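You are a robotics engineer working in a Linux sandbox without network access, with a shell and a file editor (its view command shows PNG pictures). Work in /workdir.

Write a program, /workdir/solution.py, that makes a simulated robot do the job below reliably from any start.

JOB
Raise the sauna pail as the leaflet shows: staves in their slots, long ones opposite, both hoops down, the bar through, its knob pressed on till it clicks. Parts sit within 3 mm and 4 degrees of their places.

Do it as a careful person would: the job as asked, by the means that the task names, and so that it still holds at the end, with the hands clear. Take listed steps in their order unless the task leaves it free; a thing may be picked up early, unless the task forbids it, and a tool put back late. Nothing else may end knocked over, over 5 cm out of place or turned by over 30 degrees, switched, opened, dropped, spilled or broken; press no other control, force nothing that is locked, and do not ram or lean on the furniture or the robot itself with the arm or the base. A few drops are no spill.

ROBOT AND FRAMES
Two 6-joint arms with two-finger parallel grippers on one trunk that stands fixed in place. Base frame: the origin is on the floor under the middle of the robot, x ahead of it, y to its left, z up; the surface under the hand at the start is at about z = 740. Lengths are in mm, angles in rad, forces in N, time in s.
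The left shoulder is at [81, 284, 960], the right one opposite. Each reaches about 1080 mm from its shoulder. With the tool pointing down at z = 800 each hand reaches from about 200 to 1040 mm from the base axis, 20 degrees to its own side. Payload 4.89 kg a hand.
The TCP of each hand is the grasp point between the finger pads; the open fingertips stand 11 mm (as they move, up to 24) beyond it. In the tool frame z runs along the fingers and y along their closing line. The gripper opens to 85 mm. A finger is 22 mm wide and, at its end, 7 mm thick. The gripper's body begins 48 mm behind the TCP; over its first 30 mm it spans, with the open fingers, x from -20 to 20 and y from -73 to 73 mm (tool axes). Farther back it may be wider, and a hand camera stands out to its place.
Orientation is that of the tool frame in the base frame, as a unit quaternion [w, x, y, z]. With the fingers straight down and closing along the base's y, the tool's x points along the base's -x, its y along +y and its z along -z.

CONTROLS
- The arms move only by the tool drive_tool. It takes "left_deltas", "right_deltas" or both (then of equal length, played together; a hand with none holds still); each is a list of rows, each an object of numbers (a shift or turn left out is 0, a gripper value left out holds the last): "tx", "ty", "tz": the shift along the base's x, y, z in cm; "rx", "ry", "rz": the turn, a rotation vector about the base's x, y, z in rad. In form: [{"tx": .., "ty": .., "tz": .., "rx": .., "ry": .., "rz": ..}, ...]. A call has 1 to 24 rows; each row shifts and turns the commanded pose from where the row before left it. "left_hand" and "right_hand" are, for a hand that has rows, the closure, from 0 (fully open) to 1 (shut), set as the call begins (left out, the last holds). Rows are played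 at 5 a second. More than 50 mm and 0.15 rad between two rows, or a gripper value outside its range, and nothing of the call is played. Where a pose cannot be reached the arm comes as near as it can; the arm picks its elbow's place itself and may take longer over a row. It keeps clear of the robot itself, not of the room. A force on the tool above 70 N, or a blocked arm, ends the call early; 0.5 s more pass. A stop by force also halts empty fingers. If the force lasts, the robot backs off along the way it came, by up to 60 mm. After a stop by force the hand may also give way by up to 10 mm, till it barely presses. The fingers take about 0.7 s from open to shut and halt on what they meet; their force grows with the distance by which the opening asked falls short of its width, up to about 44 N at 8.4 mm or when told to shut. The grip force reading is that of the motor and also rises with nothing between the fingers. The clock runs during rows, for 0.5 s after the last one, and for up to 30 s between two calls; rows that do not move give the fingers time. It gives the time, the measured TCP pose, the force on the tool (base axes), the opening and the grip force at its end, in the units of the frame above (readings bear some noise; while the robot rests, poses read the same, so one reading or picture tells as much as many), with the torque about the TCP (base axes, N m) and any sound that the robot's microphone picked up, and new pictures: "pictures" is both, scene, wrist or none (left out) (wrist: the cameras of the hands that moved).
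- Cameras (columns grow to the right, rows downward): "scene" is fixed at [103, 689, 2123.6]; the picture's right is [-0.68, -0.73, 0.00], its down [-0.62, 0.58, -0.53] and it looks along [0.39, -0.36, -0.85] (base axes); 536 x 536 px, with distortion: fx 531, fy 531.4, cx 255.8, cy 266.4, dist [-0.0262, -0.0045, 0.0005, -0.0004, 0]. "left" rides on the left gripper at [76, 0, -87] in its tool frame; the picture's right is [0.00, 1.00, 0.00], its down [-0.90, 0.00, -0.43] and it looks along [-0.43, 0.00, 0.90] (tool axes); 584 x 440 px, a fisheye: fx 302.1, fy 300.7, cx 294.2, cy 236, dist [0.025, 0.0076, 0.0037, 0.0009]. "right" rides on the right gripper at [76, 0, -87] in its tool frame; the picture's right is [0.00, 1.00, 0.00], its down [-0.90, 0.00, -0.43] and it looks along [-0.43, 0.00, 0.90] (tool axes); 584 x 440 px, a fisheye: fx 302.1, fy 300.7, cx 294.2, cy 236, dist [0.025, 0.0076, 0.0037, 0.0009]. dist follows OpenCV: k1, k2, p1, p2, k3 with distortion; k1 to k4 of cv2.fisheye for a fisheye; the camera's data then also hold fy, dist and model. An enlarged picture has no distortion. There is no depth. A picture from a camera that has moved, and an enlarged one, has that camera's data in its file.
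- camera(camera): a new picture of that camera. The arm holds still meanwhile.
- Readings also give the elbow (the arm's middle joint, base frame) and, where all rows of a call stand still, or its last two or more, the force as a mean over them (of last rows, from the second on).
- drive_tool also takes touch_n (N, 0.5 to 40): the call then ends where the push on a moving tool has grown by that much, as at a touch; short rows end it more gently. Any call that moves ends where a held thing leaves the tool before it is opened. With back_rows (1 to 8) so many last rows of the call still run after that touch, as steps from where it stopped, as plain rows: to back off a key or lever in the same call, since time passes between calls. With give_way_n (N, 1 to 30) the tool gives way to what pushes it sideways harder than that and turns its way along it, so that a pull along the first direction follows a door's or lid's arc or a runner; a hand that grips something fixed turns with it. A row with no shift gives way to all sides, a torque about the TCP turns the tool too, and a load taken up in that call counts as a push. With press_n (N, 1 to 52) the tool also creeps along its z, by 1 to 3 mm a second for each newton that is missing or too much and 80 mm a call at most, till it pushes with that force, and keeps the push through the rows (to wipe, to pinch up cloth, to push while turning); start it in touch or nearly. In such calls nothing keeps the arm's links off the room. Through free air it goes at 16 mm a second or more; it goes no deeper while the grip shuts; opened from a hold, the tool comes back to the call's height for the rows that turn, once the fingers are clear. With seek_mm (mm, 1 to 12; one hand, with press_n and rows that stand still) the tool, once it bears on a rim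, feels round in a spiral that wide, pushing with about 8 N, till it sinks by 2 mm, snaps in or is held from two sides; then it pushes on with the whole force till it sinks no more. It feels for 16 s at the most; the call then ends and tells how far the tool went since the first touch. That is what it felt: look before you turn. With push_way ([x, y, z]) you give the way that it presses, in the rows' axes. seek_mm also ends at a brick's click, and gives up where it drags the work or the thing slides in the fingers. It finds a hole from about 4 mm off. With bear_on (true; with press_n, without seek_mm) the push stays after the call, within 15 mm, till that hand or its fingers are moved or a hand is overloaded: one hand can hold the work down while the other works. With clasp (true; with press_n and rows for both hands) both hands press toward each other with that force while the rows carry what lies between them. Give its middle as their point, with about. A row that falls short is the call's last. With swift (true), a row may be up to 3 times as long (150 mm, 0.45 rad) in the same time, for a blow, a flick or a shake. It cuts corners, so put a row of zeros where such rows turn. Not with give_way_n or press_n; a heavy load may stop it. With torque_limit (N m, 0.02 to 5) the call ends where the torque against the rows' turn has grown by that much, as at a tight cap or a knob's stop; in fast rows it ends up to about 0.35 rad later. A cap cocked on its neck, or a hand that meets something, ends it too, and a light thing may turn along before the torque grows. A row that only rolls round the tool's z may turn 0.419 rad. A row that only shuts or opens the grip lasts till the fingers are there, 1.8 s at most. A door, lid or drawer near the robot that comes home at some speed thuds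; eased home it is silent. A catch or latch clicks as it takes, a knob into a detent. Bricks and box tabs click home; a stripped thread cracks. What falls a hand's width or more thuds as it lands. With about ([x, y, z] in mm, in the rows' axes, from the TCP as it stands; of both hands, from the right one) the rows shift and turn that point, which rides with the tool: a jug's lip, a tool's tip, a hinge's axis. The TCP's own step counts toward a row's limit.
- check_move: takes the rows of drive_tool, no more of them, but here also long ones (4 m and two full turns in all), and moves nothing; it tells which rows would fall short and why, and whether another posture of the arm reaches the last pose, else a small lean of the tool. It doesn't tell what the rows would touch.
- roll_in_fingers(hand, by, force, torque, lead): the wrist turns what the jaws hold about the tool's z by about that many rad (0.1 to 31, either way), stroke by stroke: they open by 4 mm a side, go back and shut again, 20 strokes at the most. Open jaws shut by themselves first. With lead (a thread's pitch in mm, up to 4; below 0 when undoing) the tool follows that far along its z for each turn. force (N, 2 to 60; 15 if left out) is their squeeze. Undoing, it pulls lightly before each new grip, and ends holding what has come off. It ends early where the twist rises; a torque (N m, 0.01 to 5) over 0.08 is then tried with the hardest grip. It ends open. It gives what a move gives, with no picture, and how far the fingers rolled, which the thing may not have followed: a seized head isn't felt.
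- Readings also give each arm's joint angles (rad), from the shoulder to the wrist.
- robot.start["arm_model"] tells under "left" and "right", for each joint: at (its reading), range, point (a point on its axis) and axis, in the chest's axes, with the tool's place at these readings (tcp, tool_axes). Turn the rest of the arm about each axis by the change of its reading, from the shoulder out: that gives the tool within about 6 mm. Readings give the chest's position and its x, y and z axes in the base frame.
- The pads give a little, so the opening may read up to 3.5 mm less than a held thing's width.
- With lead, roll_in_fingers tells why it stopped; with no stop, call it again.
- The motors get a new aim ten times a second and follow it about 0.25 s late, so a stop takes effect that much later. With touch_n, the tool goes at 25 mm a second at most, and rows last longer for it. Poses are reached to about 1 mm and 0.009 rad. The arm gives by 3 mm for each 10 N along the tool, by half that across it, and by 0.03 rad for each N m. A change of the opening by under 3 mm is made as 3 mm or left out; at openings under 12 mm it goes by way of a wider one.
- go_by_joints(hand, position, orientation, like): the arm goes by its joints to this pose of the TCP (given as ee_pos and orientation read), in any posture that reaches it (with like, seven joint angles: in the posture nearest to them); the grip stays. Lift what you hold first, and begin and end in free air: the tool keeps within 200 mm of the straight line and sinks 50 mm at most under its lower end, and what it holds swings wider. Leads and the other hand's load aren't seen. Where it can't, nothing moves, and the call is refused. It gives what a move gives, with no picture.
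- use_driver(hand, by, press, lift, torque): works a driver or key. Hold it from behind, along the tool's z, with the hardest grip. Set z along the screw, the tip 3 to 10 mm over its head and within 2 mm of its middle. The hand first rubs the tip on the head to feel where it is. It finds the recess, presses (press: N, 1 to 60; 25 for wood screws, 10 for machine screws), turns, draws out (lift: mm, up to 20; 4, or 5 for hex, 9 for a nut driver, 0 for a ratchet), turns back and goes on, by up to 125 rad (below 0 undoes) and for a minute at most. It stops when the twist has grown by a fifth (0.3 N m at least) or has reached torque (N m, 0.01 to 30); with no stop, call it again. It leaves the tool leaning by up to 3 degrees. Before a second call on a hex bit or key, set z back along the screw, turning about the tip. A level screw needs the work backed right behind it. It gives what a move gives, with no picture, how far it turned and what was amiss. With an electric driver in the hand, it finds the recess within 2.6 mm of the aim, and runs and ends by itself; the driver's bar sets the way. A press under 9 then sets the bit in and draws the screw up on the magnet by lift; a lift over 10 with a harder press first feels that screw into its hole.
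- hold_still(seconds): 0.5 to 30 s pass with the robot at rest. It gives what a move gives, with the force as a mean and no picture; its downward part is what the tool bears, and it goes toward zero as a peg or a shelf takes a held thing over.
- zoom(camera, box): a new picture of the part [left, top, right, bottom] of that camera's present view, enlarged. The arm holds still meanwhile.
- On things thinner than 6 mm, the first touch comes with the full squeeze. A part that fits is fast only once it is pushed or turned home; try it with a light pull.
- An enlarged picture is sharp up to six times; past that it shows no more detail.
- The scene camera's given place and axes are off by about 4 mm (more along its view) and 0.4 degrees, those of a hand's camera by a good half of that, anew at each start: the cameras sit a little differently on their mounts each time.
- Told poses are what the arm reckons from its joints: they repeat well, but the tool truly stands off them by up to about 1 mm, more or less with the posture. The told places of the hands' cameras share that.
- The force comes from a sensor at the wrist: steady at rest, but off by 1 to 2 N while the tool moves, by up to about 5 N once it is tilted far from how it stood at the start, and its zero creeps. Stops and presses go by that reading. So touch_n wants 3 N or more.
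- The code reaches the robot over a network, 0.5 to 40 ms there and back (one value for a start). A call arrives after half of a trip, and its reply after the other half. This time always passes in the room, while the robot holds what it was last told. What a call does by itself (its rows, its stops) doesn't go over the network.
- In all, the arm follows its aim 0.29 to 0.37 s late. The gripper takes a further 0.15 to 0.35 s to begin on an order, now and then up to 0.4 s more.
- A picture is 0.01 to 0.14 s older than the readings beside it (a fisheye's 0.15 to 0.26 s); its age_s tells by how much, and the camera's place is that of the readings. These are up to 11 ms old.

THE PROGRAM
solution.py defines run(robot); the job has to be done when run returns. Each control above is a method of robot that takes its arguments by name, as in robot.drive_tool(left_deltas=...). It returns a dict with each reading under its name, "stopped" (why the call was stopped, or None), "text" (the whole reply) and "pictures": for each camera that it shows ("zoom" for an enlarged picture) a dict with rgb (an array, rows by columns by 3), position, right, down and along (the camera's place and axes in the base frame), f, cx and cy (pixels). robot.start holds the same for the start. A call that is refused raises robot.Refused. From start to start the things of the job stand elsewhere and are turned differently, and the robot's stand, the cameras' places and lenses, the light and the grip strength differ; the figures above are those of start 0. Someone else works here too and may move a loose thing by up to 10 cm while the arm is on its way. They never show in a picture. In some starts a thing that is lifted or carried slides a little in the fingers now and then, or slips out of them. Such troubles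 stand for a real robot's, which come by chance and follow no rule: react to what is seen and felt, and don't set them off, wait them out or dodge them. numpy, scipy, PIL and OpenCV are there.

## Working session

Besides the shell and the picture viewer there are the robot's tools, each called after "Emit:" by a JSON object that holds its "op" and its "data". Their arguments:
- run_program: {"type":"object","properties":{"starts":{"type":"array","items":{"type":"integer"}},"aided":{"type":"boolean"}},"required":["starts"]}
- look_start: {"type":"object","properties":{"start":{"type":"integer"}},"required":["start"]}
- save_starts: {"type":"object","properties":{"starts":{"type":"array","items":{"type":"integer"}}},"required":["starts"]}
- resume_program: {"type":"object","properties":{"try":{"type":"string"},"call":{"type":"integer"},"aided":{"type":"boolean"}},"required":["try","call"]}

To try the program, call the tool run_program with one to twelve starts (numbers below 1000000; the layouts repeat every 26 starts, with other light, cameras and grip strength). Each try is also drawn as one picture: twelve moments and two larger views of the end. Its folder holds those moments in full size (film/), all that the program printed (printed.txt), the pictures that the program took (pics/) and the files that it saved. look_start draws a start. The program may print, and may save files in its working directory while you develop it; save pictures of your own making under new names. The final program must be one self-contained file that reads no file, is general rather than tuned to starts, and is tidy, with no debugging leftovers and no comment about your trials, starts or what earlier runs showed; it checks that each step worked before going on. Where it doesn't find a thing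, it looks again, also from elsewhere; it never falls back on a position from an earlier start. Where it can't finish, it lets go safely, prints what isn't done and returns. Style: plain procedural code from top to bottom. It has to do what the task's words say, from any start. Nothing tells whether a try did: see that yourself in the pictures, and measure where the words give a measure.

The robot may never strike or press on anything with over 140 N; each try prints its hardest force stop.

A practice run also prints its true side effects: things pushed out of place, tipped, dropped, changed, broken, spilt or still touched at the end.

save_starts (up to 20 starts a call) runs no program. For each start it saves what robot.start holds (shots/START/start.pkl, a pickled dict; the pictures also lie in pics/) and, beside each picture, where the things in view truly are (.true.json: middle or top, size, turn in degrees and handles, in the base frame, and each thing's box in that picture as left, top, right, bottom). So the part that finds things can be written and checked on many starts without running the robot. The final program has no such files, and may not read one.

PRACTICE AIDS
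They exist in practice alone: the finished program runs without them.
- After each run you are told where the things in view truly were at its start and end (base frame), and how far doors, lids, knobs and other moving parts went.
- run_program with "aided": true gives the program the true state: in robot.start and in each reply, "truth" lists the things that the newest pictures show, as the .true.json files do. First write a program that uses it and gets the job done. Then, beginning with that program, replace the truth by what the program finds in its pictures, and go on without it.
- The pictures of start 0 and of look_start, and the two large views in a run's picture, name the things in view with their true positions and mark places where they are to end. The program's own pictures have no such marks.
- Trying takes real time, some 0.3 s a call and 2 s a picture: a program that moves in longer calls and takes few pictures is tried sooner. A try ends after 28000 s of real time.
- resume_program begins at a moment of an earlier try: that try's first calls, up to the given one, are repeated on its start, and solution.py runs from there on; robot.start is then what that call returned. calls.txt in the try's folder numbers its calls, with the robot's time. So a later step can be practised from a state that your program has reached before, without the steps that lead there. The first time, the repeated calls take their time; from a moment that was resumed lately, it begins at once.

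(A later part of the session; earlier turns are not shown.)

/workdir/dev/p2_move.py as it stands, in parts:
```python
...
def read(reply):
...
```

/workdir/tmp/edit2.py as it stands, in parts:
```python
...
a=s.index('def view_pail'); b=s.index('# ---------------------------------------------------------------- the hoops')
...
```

```bash
cd /workdir; sed -n 201,400p dev/p5_find.py; cat dev/p6_things.py
```

```text
        maps.append(np.max([np.minimum(np.roll(layers[..., 0], half, 1), np.roll(layers[..., 1], -half, 1))
                            * cv2.blur(layers[..., 2], (2 * half - 5, 1)) * (1 if half > 11 else 0.8)
                            for half in range(5, 18)], 0))
    return np.array(maps, np.float16)


def strip_score(plan, middles, ways):
    """The strip maps' values for axes through middles along ways; NaN where the plan doesn't show them."""
    size = len(plan["seen"])
    spots = plan_spots(plan, middles)
    way = plan_spots(plan, middles + ways) - spots
    k = np.rint(np.arctan2(way[..., 1], way[..., 0]) * PLAN_TURNS / np.pi).astype(int) % PLAN_TURNS
    c, s, d = np.cos(k * np.pi / PLAN_TURNS), np.sin(k * np.pi / PLAN_TURNS), spots - (size - 1) / 2
    rows, columns = cells(np.stack([c * d[..., 0] + s * d[..., 1], c * d[..., 1] - s * d[..., 0]], -1) + (size - 1) / 2, size)
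    return np.where(plan["seen"][cells(spots, size)], plan["strips"][k, rows // 4, columns].astype(float), np.nan)


def strip_axes(plans):
    """Axes in space, as merit, point and direction, along which the plans agree on a strip of wood."""
    found = []
    height, slope = grid(np.arange(TABLE + 7, TABLE + 62, 3), np.tan(np.radians(np.arange(-32, 33, 4))))
    possible = height - 30 * np.abs(slope) > TABLE + 6
    height, slope = height[possible], slope[possible]
    for plan in plans:
        middle, peaks = (len(plan["seen"]) - 1) / 2, []
        strips = np.array([cv2.blur(layer.astype(np.float32), (3, 3)) for layer in plan["strips"]])
        nearby = np.array([cv2.dilate(layer, np.ones((9, 7))) for layer in strips])
        for k, row, column in zip(*np.nonzero((strips == nearby) & (strips > 0.25))):
            R = rotation(EZ * k * np.pi / PLAN_TURNS)
            spot = R[:2, :2] @ [4 * row + 1.5 - middle, column - middle] + middle
            peaks.append((strips[k, row, column], np.append(plan["low"] + PLAN_STEP * spot, PLAN_LEVEL), R[:, 0]))
        for _, spot, way in distinct_axes(peaks, 0.94, 80):
            ray = (spot - plan["eye"]) / (PLAN_LEVEL - plan["eye"][2])
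            middles = plan["eye"] + (height - plan["eye"][2])[:, None] * ray
            ways = unit(way + slope[:, None] * ray)
            trio = middles + np.array([-15, 0, 15])[:, None, None] * ways
            scores = np.array([strip_score(other, trio, ways).mean(0) for other in plans])
            count = np.isfinite(scores).sum(0)
            merit = np.nansum(scores, 0) / (count + 0.3) * (count > 1) - 0.001 * (height - TABLE) - 0.1 * np.abs(slope)
            best = merit.argmax()
            found.append((merit[best], middles[best], ways[best]))
    return distinct_axes([axis for axis in found if axis[0] > 0.22], 0.99, 90)


def distinct_axes(axes, alike, most):
    """The best of the axes (merit, point, direction), leaving out those that repeat a better one."""
    kept = []
    for merit, point, way in sorted(axes, key=lambda axis: -axis[0]):
        if kept:
            points, ways = (np.array([axis[k] for axis in kept]) for k in (1, 2))
            along = ((point - points) * ways).sum(1)
            aside = length(point - points - along[:, None] * ways)
            if ((np.abs(ways @ way) > alike) & (np.abs(along) < 50) & (aside < 6)).any():
                continue
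        kept.append((merit, point, way))
        if len(kept) == most:
            break
    return kept


def outline_score(model, T, shifts, plans):
    """Mean strength of the plans' edges under the model's outline, for each shift of its pose T."""
    total, weight = 0.0, 0.0
    for plan in plans:
        points, tangents, weights, _ = visible_edges(model, T, plan["eye"])
        way = plan_spots(plan, points + tangents) - plan_spots(plan, points)
        k = np.rint(np.arctan2(-way[:, 0], way[:, 1]) * 8 / np.pi).astype(int) % 16
        spots = plan_spots(plan, points + shifts[:, None])
        total, weight = total + plan["edges"][(k, *cells(spots, len(plan["seen"])))] @ weights, weight + weights.sum()
    return total / weight / 100


def lying_guesses(middle, attitudes, plans):
    """For each kind, the best pose of a stave that lies through middle in one of the attitudes, with its score."""
    way = attitudes[0][:, 2]
    shifts = np.arange(-80, 81, 2.0)[:, None] * way

    def scored(kind, R):
        T = pose_of(middle - R @ stave_middle(kind), R)
        scores = outline_score(ROUGH_STAVES[kind], T, shifts, plans)
        return scores.max(), kind, pose_of(shifts[scores.argmax()]) @ T

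    R = max((scored("short", R) for R in attitudes), key=lambda guess: guess[0])[2][:3, :3]
    return [max((scored(kind, R @ np.diag(signs)) for signs in FLIPS), key=lambda guess: guess[0]) for kind in TOP]


def standing_guesses(plans):
    """Poses of staves that stand on end, with their scores."""
    size = len(plans[0]["seen"]) * PLAN_STEP
    feet = level_grid(plans[0]["low"], plans[0]["low"] + size, 0, 3.0).reshape(-1, 3)
    feet = feet[length((feet - world["base"][:3, 3])[:, :2]) > BASE_RADIUS + 10]
    woods = [np.where(plan["seen"], wood_tint(plan["rgb"]) > 0.2, 0.6) for plan in plans]
    for z in TABLE + np.array([115, 95, 75, 55, 35]):
        spots = [cells(plan_spots(plan, feet + z * EZ), len(wood)) for plan, wood in zip(plans, woods)]
        feet = feet[np.mean([wood[spot] for wood, spot in zip(woods, spots)], 0) > 0.8]
    guesses = []
    for turn, up, lift in itertools.product(np.arange(12) * np.pi / 12, (1, -1), (0, 7) if len(feet) else ()):
        R = rotation(EZ * turn) @ np.diag([1, up, up])
        for part in np.array_split(feet, len(feet) // 150 + 1):
            middle = part.mean(0)
            T = pose_of(middle + (TABLE + lift + (TENON + TOP["short"]) / 2) * EZ - R @ stave_middle("short"), R)
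            scores = outline_score(ROUGH_STAVES["short"], T, part - middle, plans)
            guesses.append((scores.max(), "short", pose_of(part[scores.argmax()] - middle) @ T))
    return sorted((guess for guess in guesses if guess[0] > 0.55), key=lambda guess: -guess[0])[:12]


def stave_core(stave):
    """Points spread over the stave's middle plane."""
    return apply(stave["pose"], np.stack(grid([-1.5], [-11, 0, 11], np.arange(5, TOP[stave["kind"]] - 4, 7)), -1))


def stave_centre(stave):
    return apply(stave["pose"], stave_middle(stave["kind"]))


def clash(a, b):
    """Whether two staves would take up the same room."""
    return (length(stave_centre(a) - stave_centre(b)) < 190
            and (depth_in(STAVES[a["kind"]], a["pose"], stave_core(b)) > -1).sum() > 3)


def fitted_stave(kind, T, views, known):
    """The stave that the views show near the pose T, with a grade from 0 to 1."""
    views = showing(views, apply(T, STAVES[kind]["corners"]))
    covers = [(STAVES[other["kind"]], other["pose"]) for other in known if length(stave_centre(other) - T[:3, 3]) < 260]
    T, grade = fit_model(ROUGH_STAVES[kind], T, views[:4], (4, 2.5), covers=covers)
    if grade > 0.4:
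        T, grade = max((fit_model(STAVES[kind], T @ np.diag(signs + (1,)), views, (2.2, 1.5), covers=covers)
                        for signs in FLIPS[:2]), key=lambda fit: fit[1])
    stave = {"kind": kind, "pose": T}
    core = stave_core(stave)
    spots = [(view, project(view, core)) for view in views]
    colours = np.concatenate([sample(view["rgb"], uv)[in_sight(view, core, uv)] for view, uv in spots] + [np.zeros((1, 3))])
    wooden = np.clip(5 * (wood_tint(colours) > 0.15).mean() - 3.6, 0, 1) * np.clip(np.percentile(colours[:, 0], 80) / 60 - 1.3, 0, 1)
    stave["grade"] = grade * wooden * (len(views) > 1) * has_room(stave)
    return stave


def from_edge(point):
    """How far inside the bench's outline a point lies."""
    return cv2.pointPolygonTest(world["bench"], (float(point[0]), float(point[1])), True)


def has_room(stave):
    """Whether a stave can be there: on the bench and not inside anything fixed."""
    core = stave_core(stave)
    standing = [part for slot, kind in world["placed"].items() for part in stave_boxes(standing_stave(slot, kind))]
    inside = box_gaps(np.hstack([core, np.zeros((len(core), 1))]), world["fixed"] + world["easel"] + standing, 1.0) < -1
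    return from_edge(core.mean(0)) > -25 and inside.mean() < 0.15 and TABLE - 3 < core[:, 2].min() < TABLE + 60


def as_long(stave):
    """Poses of a long stave of which only as much shows as of this short one."""
    middle = pose_of(stave_middle("short"))
    return [stave["pose"] @ middle @ np.diag(signs + (1,)) @ invert(middle) @ shift(z=z)
            for signs in FLIPS[::3] for z in (0, TOP["short"] - TOP["long"]) if stave["kind"] == "short"]


def find_staves(views, centre, radius, more_views=()):
    """The staves that the views show within the radius round centre."""
    plans = [plan_view(view, centre, radius + 55) for view in views]
    for plan in plans:
        plan["strips"] = strip_maps(plan)
    staves, doubtful = [], []

    def best_fit(guesses):
        least = max(0.55, max(guess[0] for guess in guesses) - 0.12)
        fits = [fitted_stave(kind, T, [*views, *more_views], []) for score, kind, T in guesses
                if score >= least and has_room({"kind": kind, "pose": shift(z=3) @ T})]
        return max(fits + [{"grade": 0}], key=lambda fit: fit["grade"])

    def weigh(guesses):
        stave = best_fit(guesses)
        if 0.35 < stave["grade"] < 0.85:
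            again = lying_guesses(stave_centre(stave), [stave["pose"][:3, :3]], plans)
            stave = max(stave, best_fit(again), key=lambda fit: fit["grade"])
        (staves if stave["grade"] > 0.75 and not any(clash(other, stave) for other in staves) else doubtful).append(stave)

    def taken(point, way):
        return any(depth_in(STAVES[other["kind"]], other["pose"], point) > -10
                   and abs(way @ other["pose"][:3, 2]) > 0.85 for other in staves)

    for guess in standing_guesses(plans):
        if not taken(apply(guess[2], stave_middle("short")), EZ):
            weigh([guess])
    rolls = rotation(np.radians([0, -22, 22, -50, 50, -75, 75, 90])[:, None] * EZ)
    for _, point, way in strip_axes(plans):
        if not taken(point, way):
            weigh(lying_guesses(point, axes_from(way, np.cross(EZ, way)) @ rolls, plans))
    for stave in sorted(doubtful, key=lambda fit: -fit["grade"]):
        if stave["grade"] > 0.35 and not any(clash(other, stave) for other in staves):
            guesses = [(stave["kind"], stave["pose"])] + [("long", T) for T in as_long(stave) if has_room({"kind": "long", "pose": T})]
            stave = max((fitted_stave(kind, T, [*views, *more_views], staves) for kind, T in guesses),
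                        key=lambda fit: fit["grade"] + 0.07 * (fit["kind"] == "long"))
            if stave["grade"] > 0.5 and not any(clash(other, stave) for other in staves):
                staves.append(stave)
    return staves
# ---------------------------------------------------------------- finding the other things
EDGE_DATA = ("points", "tangents", "normals", "shares")


def round_corners(profile):
    return np.concatenate([radius * heading(np.arange(16) * np.pi / 8) + z * EZ for radius, z in profile])


def rims(circles, count):
    """A model of circular edges, each given by radius, height and the ways its wall and its flat face look."""
    out = heading(np.arange(count) * 2 * np.pi / count)
    points = np.concatenate([radius * out + z * EZ for radius, z, _, _ in circles])
    normals = np.concatenate([np.stack([wall * out, 0 * out + flat * EZ], 1) for _, _, wall, flat in circles])
    return {"planes": [], "corners": points, "points": points, "normals": normals, "shares": np.ones(len(points)),
            "tangents": np.tile(np.cross(EZ, out), (len(circles), 1))}


def hoop_model(inner, outer, height):
    return rims([(inner, 0, -1, -1), (inner, height, -1, 1), (outer, 0, 1, -1), (outer, height, 1, 1)], 72)


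def slot_model():
    points, tangents = slot_edges([np.eye(4)])
    return {"planes": [], "corners": points, "points": points, "tangents": tangents, "shares": np.full(len(points), 2.0),
            "normals": np.stack([np.cross(EZ, tangents), 0 * tangents + EZ], 1)}


def bar_model():
    shaft = [(BAR_RADIUS, 0), (BAR_RADIUS, BAR_LENGTH - 2), (BAR_RADIUS - 2, BAR_LENGTH)]
    head = [(HEAD_RADIUS - 3, 0), (HEAD_RADIUS, -3), (HEAD_RADIUS, 3 - HEAD_LENGTH), (HEAD_RADIUS - 3, -HEAD_LENGTH)]
    return solid([round_corners(shaft), round_corners(head)], 5.0)


def knob_model():
    body = round_corners([(KNOB_RADIUS, 0), (KNOB_RADIUS, KNOB_LENGTH - 3), (KNOB_RADIUS - 3, KNOB_LENGTH)])
    return joined([(solid([body], 3.0), np.eye(4)), (rims([(MOUTH_RADIUS, 0, -1, -1)], 16), np.eye(4))])


def far_end(model, z):
    """The model with only its edges beyond z, and turning about its origin when it is fitted."""
    return {**model, **{key: model[key][model["points"][:, 2] > z] for key in EDGE_DATA}, "pivot": np.zeros(3)}


MODELS = {"bar": bar_model(), "knob": knob_model(), **{name: hoop_model(*size) for name, size in HOOP_SIZES.items()}}
PARTS = {**STAVES, **MODELS}
TIP = far_end(MODELS["bar"], BAR_LENGTH - 65)
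BORE = rims([(HOLE_RADIUS, -7, -1, -1), (HOLE_RADIUS, 3.8, -1, 1)], 16), pose_of(HOLE_HEIGHT * EZ, axes_from(EX, EY))
EAR = far_end(joined([(STAVES["long"], np.eye(4)), BORE]), HOLE_HEIGHT - 25)
SLOT = slot_model()
STANDING = {kind: far_end(STAVES[kind], 4) for kind in STAVES}
WALL = solid([round_corners([(LOWER_RADIUS - 1.5, 0), (LOWER_RADIUS - 1.5, STEP), (UPPER_RADIUS - 3, TOP["short"])])], 50.0)
MAP_STEP = 2.0


def middle_of(kind):
    corners = PARTS[kind]["corners"]
    return (corners.min(0) + corners.max(0)) / 2


def surroundings(kind, T, margin):
    """Points all round a part at pose T, to enlarge a picture to."""
    corners = PARTS[kind]["corners"]
    return (apply(T, corners)[:, None] + margin * np.vstack([np.eye(3), -np.eye(3)])).reshape(-1, 3)


def dark_wood(rgb):
    red = rgb[..., 0].astype(np.float32)
    return np.clip((red - 1.15 * rgb[..., 1] - 2) / 12, 0, 1) * np.clip((185 - red) / 30, 0, 1) * (rgb[..., 1] < 0.6 * red + 6)


def light_wood(rgb):
    return np.clip((wood_tint(rgb) - 0.2) / 0.1, 0, 1) * np.clip((rgb[..., 0] - np.float32(150)) / 25, 0, 1)


def bench_top(rgb):
    return np.clip((rgb[..., 1] - np.float32(1.02) * np.maximum(rgb[..., 0], rgb[..., 2] * np.float32(0.95))) / 3, 0, 1)


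def paper(rgb):
    return ((warmth(rgb) < 0.22) & (rgb.min(-1) > 135)).astype(np.float32)


def holes(rgb):
    red = rgb[..., 0].astype(np.float32)
    wood = cv2.morphologyEx(red, cv2.MORPH_CLOSE, np.ones((21, 21)))
    return np.clip(2.5 * (wood - red) / (wood + 20) - 0.7, 0, 1)


def mosaic(views, feature, points, least=1):
    """The mean of a feature over the views that show each of the points, as if there were at least so many."""
    total, count = np.zeros((2,) + points.shape[:-1], np.float32)
    for view in views:
        uv = project(view, points)
        seen = in_sight(view, points, uv)
        total += seen * sample(feature(view["rgb"]).astype(np.float32), uv)
        count += seen
    return total / np.maximum(count, least)


def matches(values, points, wanted, unwanted, angles, most):
    """The best places, as score and pose, for a pattern: values high at the wanted spots, low at the unwanted."""
    half = int(length(np.vstack([wanted, unwanted])).max() / MAP_STEP) + 2
    best, turn = np.full(values.shape, -1, np.float32), np.zeros(values.shape)
    for angle in angles:
        kernel = np.zeros((2 * half + 1,) * 2, np.float32)
        for spots, weight in ((wanted, 1), (unwanted, -1)):
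            spots = np.asarray(spots)[:, :2] @ rotation(angle * EZ)[:2, :2].T
            np.add.at(kernel, cells(spots / MAP_STEP + half, len(kernel)), weight / len(spots))
        scores = cv2.filter2D(values, -1, cv2.GaussianBlur(kernel, (0, 0), 0.6), borderType=cv2.BORDER_CONSTANT)
        turn, best = np.where(scores > best, angle, turn), np.maximum(scores, best)
    found = []
    for _ in range(most):
        spot = np.unravel_index(best.argmax(), best.shape)
        found.append((float(best[spot]), pose_of(points[spot], rotation(turn[spot] * EZ))))
        best[length(points - points[spot]) < max(30, half * MAP_STEP)] = -1
    return found


def level_spots(xs, ys):
    return np.stack(grid(xs, ys, [0]), -1)


def circle(*radii):
    return np.concatenate([radius * heading(np.arange(96) * np.pi / 48) for radius in radii])


def area(centre, half, z):
    return level_grid(centre[:2] - half, centre[:2] + half, z, MAP_STEP)


def find_fixed(views):
    """Enters the bench's outline and what stands fast on it: base, cleats and racks."""
    base, half = world["base"], np.array([460, 760])
    centre = base[:3, 3] + 90 * EX
    points = area(centre, half, TABLE)
    green = cv2.morphologyEx((mosaic(views, bench_top, points) > 0.5).astype(np.uint8), cv2.MORPH_OPEN, np.ones((9, 9)))
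    labels, sizes = cv2.connectedComponentsWithStats(green)[1:3]
    world["bench"] = cv2.convexHull(points[(green > 0) & (sizes[labels, 4] > 3000)][:, :2].astype(np.float32))

    fixed = [box(base @ turned(k * np.pi / 12 * EZ), (-BASE_RADIUS, -13, -40), (BASE_RADIUS, 13, 0)) for k in range(12)]
    cleat = level_spots([102, 106, 110], np.arange(-18, 19, 4)) - 12 * EZ
    frames = [base @ turned(k * PITCH * EZ) for k in range(SLOTS)]
    wood = mosaic(views, light_wood, apply(np.array(frames), cleat)).mean(1)
    fixed += [box(T, (90, -23, -40), (115, 23, -12)) for T in frames[wood.reshape(4, -1).sum(0).argmax()::4]]

    points = area(centre, half, TABLE + RACK_HEIGHT)
    slots = np.concatenate([level_spots([-1, 1], [-7, 0, 7]) + spot for spot in level_spots([-30, 30], [-99, -33, 33, 99])])
    beside = np.concatenate([slots + way for way in (10 * EX, -10 * EX, 22 * EY, -22 * EY)])
    racks = matches(mosaic(views, holes, points), points, slots, beside, np.arange(90) * np.pi / 90, 2)
    world["racks"], top, pitches = [], level_spots(np.arange(-42, 43, 7), np.arange(-122, 123, 7)), np.arange(-2, 3)
    for places in (T @ shift(y=66 * pitches) for score, T in racks if score > 0.25):
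        bare = mosaic(views, bench_top, apply(places, top)).mean(1) + 0.01 * np.abs(pitches)
        world["racks"].append(box(places[bare.argmin()], (-51, -131, -40), (51, 131, 0)))
    world["fixed"] = fixed + world["racks"]
    trace("fixed", [round(s, 2) for s, R in racks], [R[:3, 3] - base[:3, 3] for R, _ in world["racks"]])  #DEV


def find_easel(views):
    """Enters the easel that bears the leaflet, by the sheet's lower edge."""
    points, along = area(world["base"][:3, 3] + 90 * EX, np.array([460, 760]), TABLE), np.arange(-200, 201, 10)
    score, T = matches(mosaic(views, paper, points), points, level_spots([3, 7, 14, 25], along),
                       np.vstack([level_spots([-3, -8], along), level_spots([3, 7, 14], [-228, -222, 222, 228])]),
                       np.radians(np.arange(-40, 41, 1.0)), 1)[0]
    if score > 0.3:
        world["sheet"] = T
        world["easel"] = [box(T @ turned(np.pi / 6 * EY), (0, -216, -20), (100, 216, 302)),
                          box(T, (110, -216, 0), (300, 216, 180))]
    trace("easel", round(score, 2), T[:3, 3] - world["base"][:3, 3], T[1, 0])  #DEV


def easel_moved(views):
    """Whether the views show the leaflet in front of its place or beside it."""
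    along = np.arange(-320, 321, 4)
    spots = np.vstack([level_spots(np.arange(-100, -7, 4), along), level_spots([3, 5, 7, 9], along[np.abs(along) > 230])])
    seen = mosaic(views, lambda rgb: paper(rgb) * (rgb[..., 0] < 252), apply(world["sheet"], spots), 2)
    return (seen > 0.9).sum() > 12


def level_guesses(name, views, centre, half):
    """Poses in which a hoop, the bar or the knob may lie level in this area."""
    if name in HOOP_SIZES:
        inner, outer, height = HOOP_SIZES[name]
        points = area(centre, half, TABLE + 0.7 * height)
        ring, beside = circle((inner + outer) / 2), circle(inner - 11, outer + 11)
        found = matches(mosaic(views, dark_wood, points), points, ring, beside, [0], 2)
        return [shift(z=-0.7 * height) @ T for score, T in found if score > 0.15]
    if name == "bar":
        points, along = area(centre, half, TABLE + 18), np.arange(-80, 101, 4)
        wanted = np.vstack([level_spots(along, [-3, 3]), level_spots([-97, -94, -91], np.arange(-9, 10, 2))])
        unwanted = np.vstack([level_spots(along, [-13, 13]), level_spots([-110, 109], np.arange(-9, 10, 1.5))])
        found = matches(mosaic(views, dark_wood, points), points, wanted, unwanted, np.arange(120) * np.pi / 60, 2)
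        return [T @ pose_of([-85, 0, z], axes_from(EX, EY)) for score, T in found for z in (3, -8) if score > 0.25]
    found = []
    for level in (TABLE, TABLE + RACK_HEIGHT):
        points = area(centre, half, level + 14)
        found += matches(mosaic(views, dark_wood, points), points, circle(4, 8, 10), circle(21, 25), [0], 5)
    if "bar" in world["things"]:
        found = [(score, T) for score, T in found if depth_in(MODELS["bar"], world["things"]["bar"], T[:3, 3]) < -12]
    least = max([0.3] + [score - 0.15 for score, _ in found])
    attitudes = [np.eye(3), np.diag([1.0, -1, -1])] + [axes_from(way, EZ) for way in heading(np.arange(12) * np.pi / 6)]
    return [pose_of(T[:3, 3] + ((KNOB_LENGTH / 2 if R[2, 2] else KNOB_RADIUS) - 14) * EZ, R) @ shift(z=-KNOB_LENGTH / 2)
            for score, T in found for R in attitudes if score > least]


def fallen_guesses(name, views, centre, radius):
    """Poses, at any height and slant, in which a hoop or the bar follows what the views agree on as dark wood."""
    step, chance = 5.0, np.random.default_rng(0)
    points = np.stack([level_grid(centre[:2] - radius - 40, centre[:2] + radius + 40, z, step)
                       for z in np.arange(TABLE, TABLE + 270, step)], 2)
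    dark = mosaic(views, dark_wood, points, 2) ** 2
    dark = np.pad(gaussian_filter(dark, 0.8) - gaussian_filter(dark, (3, 3, 0.8)), 1)
    if name == "bar":
        spine, attitudes = np.linspace(3 - HEAD_LENGTH, BAR_LENGTH - 3, 24)[:, None] * EZ, ATTITUDES
    else:
        spine, attitudes = circle(HOOP_SIZES[name][0] + 2)[::4] + middle_of(name), ATTITUDES[ATTITUDES[:, 2, 2] > 0]

    def scores(poses):
        index = np.rint((apply(poses, spine) - points[0, 0, 0]) / step).astype(int) + 1
        return dark.ravel()[np.ravel_multi_index(np.moveaxis(index, -1, 0), dark.shape, mode="clip")].mean(-1)

    seeds = points.reshape(-1, 3)[np.argsort(-dark[1:-1, 1:-1, 1:-1], axis=None)[:1500]]
    found = []
    for seed in chance.choice(seeds, 60):
        R = rotation(chance.normal(0, 0.1, 3)) @ chance.choice(attitudes, 2500)
        poses = pose_of(seed - (R @ chance.choice(spine, 2500)[..., None])[..., 0], R)
        for spread in (5, 4, 3, 2, 1):
            best = poses[scores(poses).argmax()] @ pose_of(middle_of(name))
            x = spread * chance.normal(0, [1, 1, 1, 0.012, 0.012, 0.012], (250, 6)) * (np.arange(250) > 0)[:, None]
            poses = best @ pose_of(x[:, :3], rotation(x[:, 3:])) @ pose_of(-middle_of(name))
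        found.append((scores(poses).max(), poses[scores(poses).argmax()]))
    guesses = []
    for _, T in sorted(found, key=lambda guess: -guess[0]):
        if all(length((T - other)[:3, 3]) > 8 for other in guesses):
            guesses.append(T)
    if name == "bar":
        guesses = [T @ turned(angle * EX, middle_of(name)) for T in guesses for angle in (0, np.pi)]
    return guesses[:8]


def find_thing(name, views, guesses):
    """Grade and pose of a hoop, the bar or the knob as the views show it near one of the guesses."""
    model, fits = MODELS[name], [(0.0, 0.0, None)]
    staves = world["staves"] + [standing_stave(slot, kind) for slot, kind in world["placed"].items()]
    spread = (6, 6, 6, 0.04, 0.04, 0.001) if name in HOOP_SIZES else (6, 6, 6, 0.15, 0.15, 0.001)
    for T in guesses:
        covers = [(STAVES[stave["kind"]], stave["pose"]) for stave in staves
                  if length((stave["pose"] - T)[:3, 3]) < (150 if name == "knob" else 300)]
        T, grade = fit_model(model, T, showing(views, apply(T, model["corners"])), (5, 3, 1.8, 1.2), 0, spread, covers)
        afloat = abs(apply(T, model["corners"])[:, 2].min() - TABLE) * (name != "bar")
        fits.append((grade - 0.01 * min(afloat, 12), grade, T))
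    _, grade, T = max(fits, key=lambda fit: fit[0])
    trace("thing", name, round(grade, 2), None if T is None else (T[:3, 3], T[:3, 2]), np.sort([f[1] for f in fits])[::-1][:4], views[0].get("n"))  #DEV
    return grade, T
```

```bash
cd /workdir; cat > dev/final.py <<'EOF'
# builds the tidy program (no #DEV lines) -> argv[1]
import sys,re,ast
parts='p0_head p1_kin p2_move p3_cam p4_fit p5_find p6_things p7_plan p8_stave p9_rest p10_run'.split()
texts=['\n'.join(l for l in open(f'/workdir/dev/{p}.py').read().split('\n') if not l.rstrip().endswith('#DEV')).strip('\n') for p in parts]
s='\n\n\n'.join(texts)+'\n'
open(sys.argv[1],'w').write(s)
tree=ast.parse(s)
print(len(s.split('\n')),'lines;', sum(len(l)>120 for l in s.split('\n')),'long')
# unused globals
names=[n.id for n in ast.walk(tree) if isinstance(n,ast.Name) and isinstance(n.ctx,ast.Load)]
for n in tree.body:
    defs=[]
    if isinstance(n,(ast.FunctionDef,ast.ClassDef)): defs=[n.name]
    elif isinstance(n,ast.Assign): defs=[x.id for t in n.targets for x in ast.walk(t) if isinstance(x,ast.Name)]
    elif isinstance(n,(ast.Import,ast.ImportFrom)): defs=[a.asname or a.name for a in n.names]
    for d in defs:
        if d not in names and d!='run': print('unused global',d)
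for f in ast.walk(tree):
    if isinstance(f,ast.FunctionDef):
        ld={n.id for n in ast.walk(f) if isinstance(n,ast.Name) and isinstance(n.ctx,ast.Load)}
        st={n.id for n in ast.walk(f) if isinstance(n,ast.Name) and isinstance(n.ctx,ast.Store)}|{a.arg for a in f.args.args}
        for u in st-ld-{'_'}: print('unused local',f.name,u)
import builtins,symtable
glob={d for n in tree.body for d in ([n.name] if isinstance(n,(ast.FunctionDef,ast.ClassDef)) else [a.asname or a.name for a in n.names] if isinstance(n,(ast.Import,ast.ImportFrom)) else [x.id for x in ast.walk(n) if isinstance(x,ast.Name) and isinstance(x.ctx,ast.Store)])}
def walk(t):
    for sy in t.get_symbols():
        if sy.is_global() and sy.is_referenced() and sy.get_name() not in glob and not hasattr(builtins,sy.get_name()): print('undefined',t.get_name(),sy.get_name())
    for c in t.get_children(): walk(c)
walk(symtable.symtable(s,'x','exec'))
keys=re.findall(r'world\["([a-z ]+)"\]',s)
print(sorted(set(keys)))
EOF
python3 dev/final.py tmp/final.py; python3 -m pyflakes --version; python3 -m pycodestyle --version; for f in dev/p[0-9]*.py; do grep -vn '#DEV$' $f | awk -v f=$f '{l=$0; sub(/^[0-9]+:/,"",l); if (length(l)>120) print f": "$0}'; done
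```

```text
2863 lines; 57 long
unused local meeting_pose width
unused local press_hoop left
unused local push_bar left
['at pail', 'bar', 'base', 'base in doubt', 'bases', 'bench', 'bumps', 'doubts', 'dragged', 'easel', 'failed', 'fitted', 'fixed', 'fresh', 'from above', 'heard', 'layer', 'mount', 'parked', 'placed', 'pressed at', 'presses', 'racks', 'searches', 'sheet', 'staves', 'stocks', 'surveys', 'taken at', 'things', 'troubles']
dev/p2_move.py: 122:    return {hand: np.concatenate([eased(*leg, count) for leg, count in zip(legs[hand], counts[hand])]) for hand in routes}
dev/p5_find.py: 34:    model["shares"] *= np.where(np.abs(model["tangents"][:, 2]) < 0.9, 2, 1) * np.where(model["points"][:, 2] < 0, 1.5, 1)
dev/p5_find.py: 102:                found, normal, firm = edge_hits(view, points[shown], tangents[shown], reach * scale + 1, sign * rim[shown])
dev/p5_find.py: 124:    order = sorted(range(len(views)), key=lambda k: length(camera_pose(views[k])[:3, 3] - points.mean(0)) / 400 - shares[k])
dev/p5_find.py: 214:    rows, columns = cells(np.stack([c * d[..., 0] + s * d[..., 1], c * d[..., 1] - s * d[..., 0]], -1) + (size - 1) / 2, size)
dev/p5_find.py: 333:    colours = np.concatenate([sample(view["rgb"], uv)[in_sight(view, core, uv)] for view, uv in spots] + [np.zeros((1, 3))])
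dev/p5_find.py: 334:    wooden = np.clip(5 * (wood_tint(colours) > 0.15).mean() - 3.6, 0, 1) * np.clip(np.percentile(colours[:, 0], 80) / 60 - 1.3, 0, 1)
dev/p5_find.py: 377:        (staves if stave["grade"] > 0.75 and not any(clash(other, stave) for other in staves) else doubtful).append(stave)
dev/p5_find.py: 392:            guesses = [(stave["kind"], stave["pose"])] + [("long", T) for T in as_long(stave) if has_room({"kind": "long", "pose": T})]
dev/p6_things.py: 24:    return {"planes": [], "corners": points, "points": points, "tangents": tangents, "shares": np.full(len(points), 2.0),
dev/p6_things.py: 51:WALL = solid([round_corners([(LOWER_RADIUS - 1.5, 0), (LOWER_RADIUS - 1.5, STEP), (UPPER_RADIUS - 3, TOP["short"])])], 50.0)
dev/p6_things.py: 68:    return np.clip((red - 1.15 * rgb[..., 1] - 2) / 12, 0, 1) * np.clip((185 - red) / 30, 0, 1) * (rgb[..., 1] < 0.6 * red + 6)
dev/p6_things.py: 147:    slots = np.concatenate([level_spots([-1, 1], [-7, 0, 7]) + spot for spot in level_spots([-30, 30], [-99, -33, 33, 99])])
dev/p6_things.py: 174:    spots = np.vstack([level_spots(np.arange(-100, -7, 4), along), level_spots([3, 5, 7, 9], along[np.abs(along) > 230])])
dev/p7_plan.py: 7:    return [box(T, (-7, -17, 0), (6.5, 17, STEP)), box(T, (-7, -16.5, STEP), (4, 16.5, top)), box(T, (-4, -10, -TENON), (4, 10, 0))]
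dev/p7_plan.py: 28:    return world["fixed"] + world["easel"] + world["bumps"] + things + [part for stave in staves for part in stave_boxes(stave)]
dev/p7_plan.py: 42:    return upper is not lower and blocked(STAVES[upper["kind"]], apply(invert(T), points + 6 * EZ), 0 * points + T[2, :3], -1.5).any()
dev/p7_plan.py: 65:        inverse(hand, T), inverse(hand, rest_pose(hand))), np.inf), nan=np.inf, posinf=np.inf) + hands[hand] for hand in hands])
dev/p7_plan.py: 111:                total, hand, k = best_grasp(T, cost + (spare < 15), width + spare, width, hands, boxes, stave_boxes(stave))
dev/p7_plan.py: 127:    fingers = [np.append(middle + side * across + along * S[:3, 2] + 5 * EZ, 8) for side in (-26, 26) for along in (-10, 10)]
dev/p7_plan.py: 130:    nearer = length((middle + ways - world["base"][:3, 3])[:, :2]) < min(190, length((middle - world["base"][:3, 3])[:2]))
dev/p7_plan.py: 139:    place, tilt, lean, roll = grid(top * np.array([0.45, 0.3, 0.6, 0.15, 0.8]), [0, 0.3, 0.6], *2 * [np.arange(8) * np.pi / 4])
dev/p7_plan.py: 167:    middle = tool_on(place[:, None] * EZ, way[:, None] * (rotation(lean[:, None] * EY) @ EX), hand_side[:, None] * EY, 35, 11)
dev/p7_plan.py: 183:    for T, width in ((home, 22), (shift(z=20) @ home, 22), (shift(z=50) @ home, 22), (low, 11), (shift(z=30) @ low, 11)):
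dev/p7_plan.py: 201:    return np.array([min(ball_gap(carried_balls(T @ shift(z=-back), hand_balls(opening)), holder) for back in (0, 20)) > 3
dev/p7_plan.py: 216:        costs = costs + 0.25 * joint_cost(inverse(taker, way_in(taker, slot)[3] @ grasps), inverse(taker, rest_pose(taker)))
dev/p7_plan.py: 241:        cost += 0.4 * joint_cost(q[hand][0], posture(hand)) + 0.6 * joint_cost(q[hand][0], inverse(hand, rest_pose(hand)))
dev/p7_plan.py: 246:                and all(ball_gap(links[hand], arm_balls(OTHER[hand], q[OTHER[hand]][hand != taker][k]))[0] > 45 for hand in HANDS)):
dev/p8_stave.py: 101:    world["fresh"] = [stave for stave in seen if stave["grade"] > 0.7 or length((stave_centre(stave) - centre)[:2]) < 45]
dev/p8_stave.py: 131:    fits = [fit_model(model, turned(angle * EZ), views, (2.5, 1.5, 1.0), 0, spread) for angle in 0.04 * np.arange(-5, 6)]
dev/p8_stave.py: 141:    eyes = [(hand, (x, y * SIDE[hand], 270)) for (x, y), hand in zip(((-150, 60), (30, 150), (0, -20), (-150, -110)), 4 * free)]
dev/p8_stave.py: 147:        world["base"], world["bases"] = world["base"] @ turn, {hand: base @ turn for hand, base in world["bases"].items()}
dev/p8_stave.py: 214:    sign, spread = (0.5, (6, 6, 6, 0.1, 0.1, 0.001 if by_faces else 0.15)) if kind in STAVES else (0, (6, 6, 6, 0.03, 0.03, 0.001))
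dev/p8_stave.py: 221:    found, grade = max((fit_model(PARTS[kind], start, views, (5 - slipped, 3, 1.8, 1.0), sign, spread) for start in starts),
dev/p8_stave.py: 237:        fits = [max(fit, fit_held(held, tool, start, views, True), key=lambda fit: fit[1]) for fit, start in zip(fits, starts)]
dev/p8_stave.py: 261:        world["bumps"] += [box(arms[hand]["pose"], (-10, y - 3, tip), (10, y + 3, tip + left)) for y in (-half - 4, half + 4)]
dev/p8_stave.py: 366:    options = [(goal, opening) for goal, opening in options if opening == width and reaches(taker, goal, arms[taker]["aim"])[0]
dev/p8_stave.py: 409:    grasp, ring = invert(arms[hand]["held"]["grip"]), heading(np.pi / 2 * np.array([1, 3, 2, 0]) + np.pi / 4 * world["troubles"])
dev/p8_stave.py: 462:    T, grade = max((fit_model(STANDING[kind], home @ shift(z=z), views, (3, 1.8, 1.0), 0.5, (1, 1, 2, 0.02, 0.02, 0.02), covers)
dev/p8_stave.py: 481:                pick_up(robot, kind, S, plan_pick({"kind": kind, "pose": S}, {hand: 0 for hand in HANDS}, scene_boxes()))
dev/p8_stave.py: 508:    return [stave for stave in staves if hinders(stave, slot)] or [stave for stave in staves if stave["kind"] == kind] or suspects
dev/p8_stave.py: 523:        if (apart == 0 or apart < 35 and not count_near(stave, world["parked"])) and not any(lies_on(other, stave) for other in staves):
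dev/p8_stave.py: 525:            options.append((plan["cost"] + own_cost(stave) + (8 + apart / 5) * (apart > 0) + 3 * count_near(stave, world["failed"]), stave, plan))
dev/p8_stave.py: 529:            options.append((max(0, plan["cost"]) + own_cost(stave) + 14 + 6 * count_near(stave, world["dragged"]), stave, plan))
dev/p8_stave.py: 602:    for kind, fronts in (("long", ([4], [12])), ("short", ([3, 2, 1, 0], [13, 14, 15, 0])), ("short", ([5, 6, 7, 8], [11, 10, 9, 8]))):
dev/p8_stave.py: 606:            return min(slots, key=lambda slot: (slot % 8 == 0, sum(hinders(stave, slot) for stave in world["staves"]))), kind
dev/p8_stave.py: 632:    world.update({"mount": {}, "bases": {}, "layer": 130.0, "surveys": 0, "troubles": 0, "heard": "", "base in doubt": False,
dev/p8_stave.py: 633:                  "fixed": [], "bumps": [], "staves": [], "failed": [], "dragged": [], "doubts": [], "parked": [], "placed": {},
dev/p8_stave.py: 636:        arms[hand] = {"lens": make_view(robot.start["pictures"][hand], hand), "held": None, "load": np.zeros((0, 4)), "engaged": False,
dev/p8_stave.py: 651:        world["fixed"] += [box(rest, (-17, -68, 0), (17, 68, 9))] + [box(rest, (-17, y - 9, 0), (17, y + 9, 24)) for y in (-58, 58)]
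dev/p9_rest.py: 116:        watching = watching_pose(other, apply(way[0], middle_of(name)), EY if name == "knob" else EX, [S @ grasp for S in way])
dev/p9_rest.py: 223:    return view_pail(robot, points, [(hand, (x, y * SIDE[hand], 150)) for x, y in ((-220, 130), (60, 250)) for hand in HANDS])
dev/p9_rest.py: 266:    return view_pail(robot, points, [(hand, (-30, 90 * SIDE[hand], 240)), ("left", (-220, 70, 70)), (hand, (-220, -70, 70))])
dev/p9_rest.py: 271:    fits = [fit_model(MODELS["bar"], T, views, (6, 3, 1.8, 1.0), -0.7, (6, 6, 6, 0.05, 0.05, 0.001), EARS) for T in guesses]
dev/p9_rest.py: 285:    fits = [fit_model(TIP, guess @ turned(sag * guess[0, :3]), views, (4, 2.5, 1.5, 1.0), -0.7, (1.5, 1.5, 2, 0.03, 0.03, 0.001), EARS)
dev/p9_rest.py: 450:    ways = {hand: [pose_of(t * (aims[hand] - arms[hand]["aim"])[:3, 3]) @ arms[hand]["aim"] for t in np.linspace(0.2, 1, 5)] for hand in HANDS}
dev/p9_rest.py: 485:        ways = {hand: [shift(y=SIDE[hand] * y, z=z) @ arms[hand]["aim"] for y, z in ((8, 0), (20, 0), (20, 30), (20, 60))] for hand in HANDS}
python3.13: No module named pyflakes
python3.13: No module named pycodestyle
```

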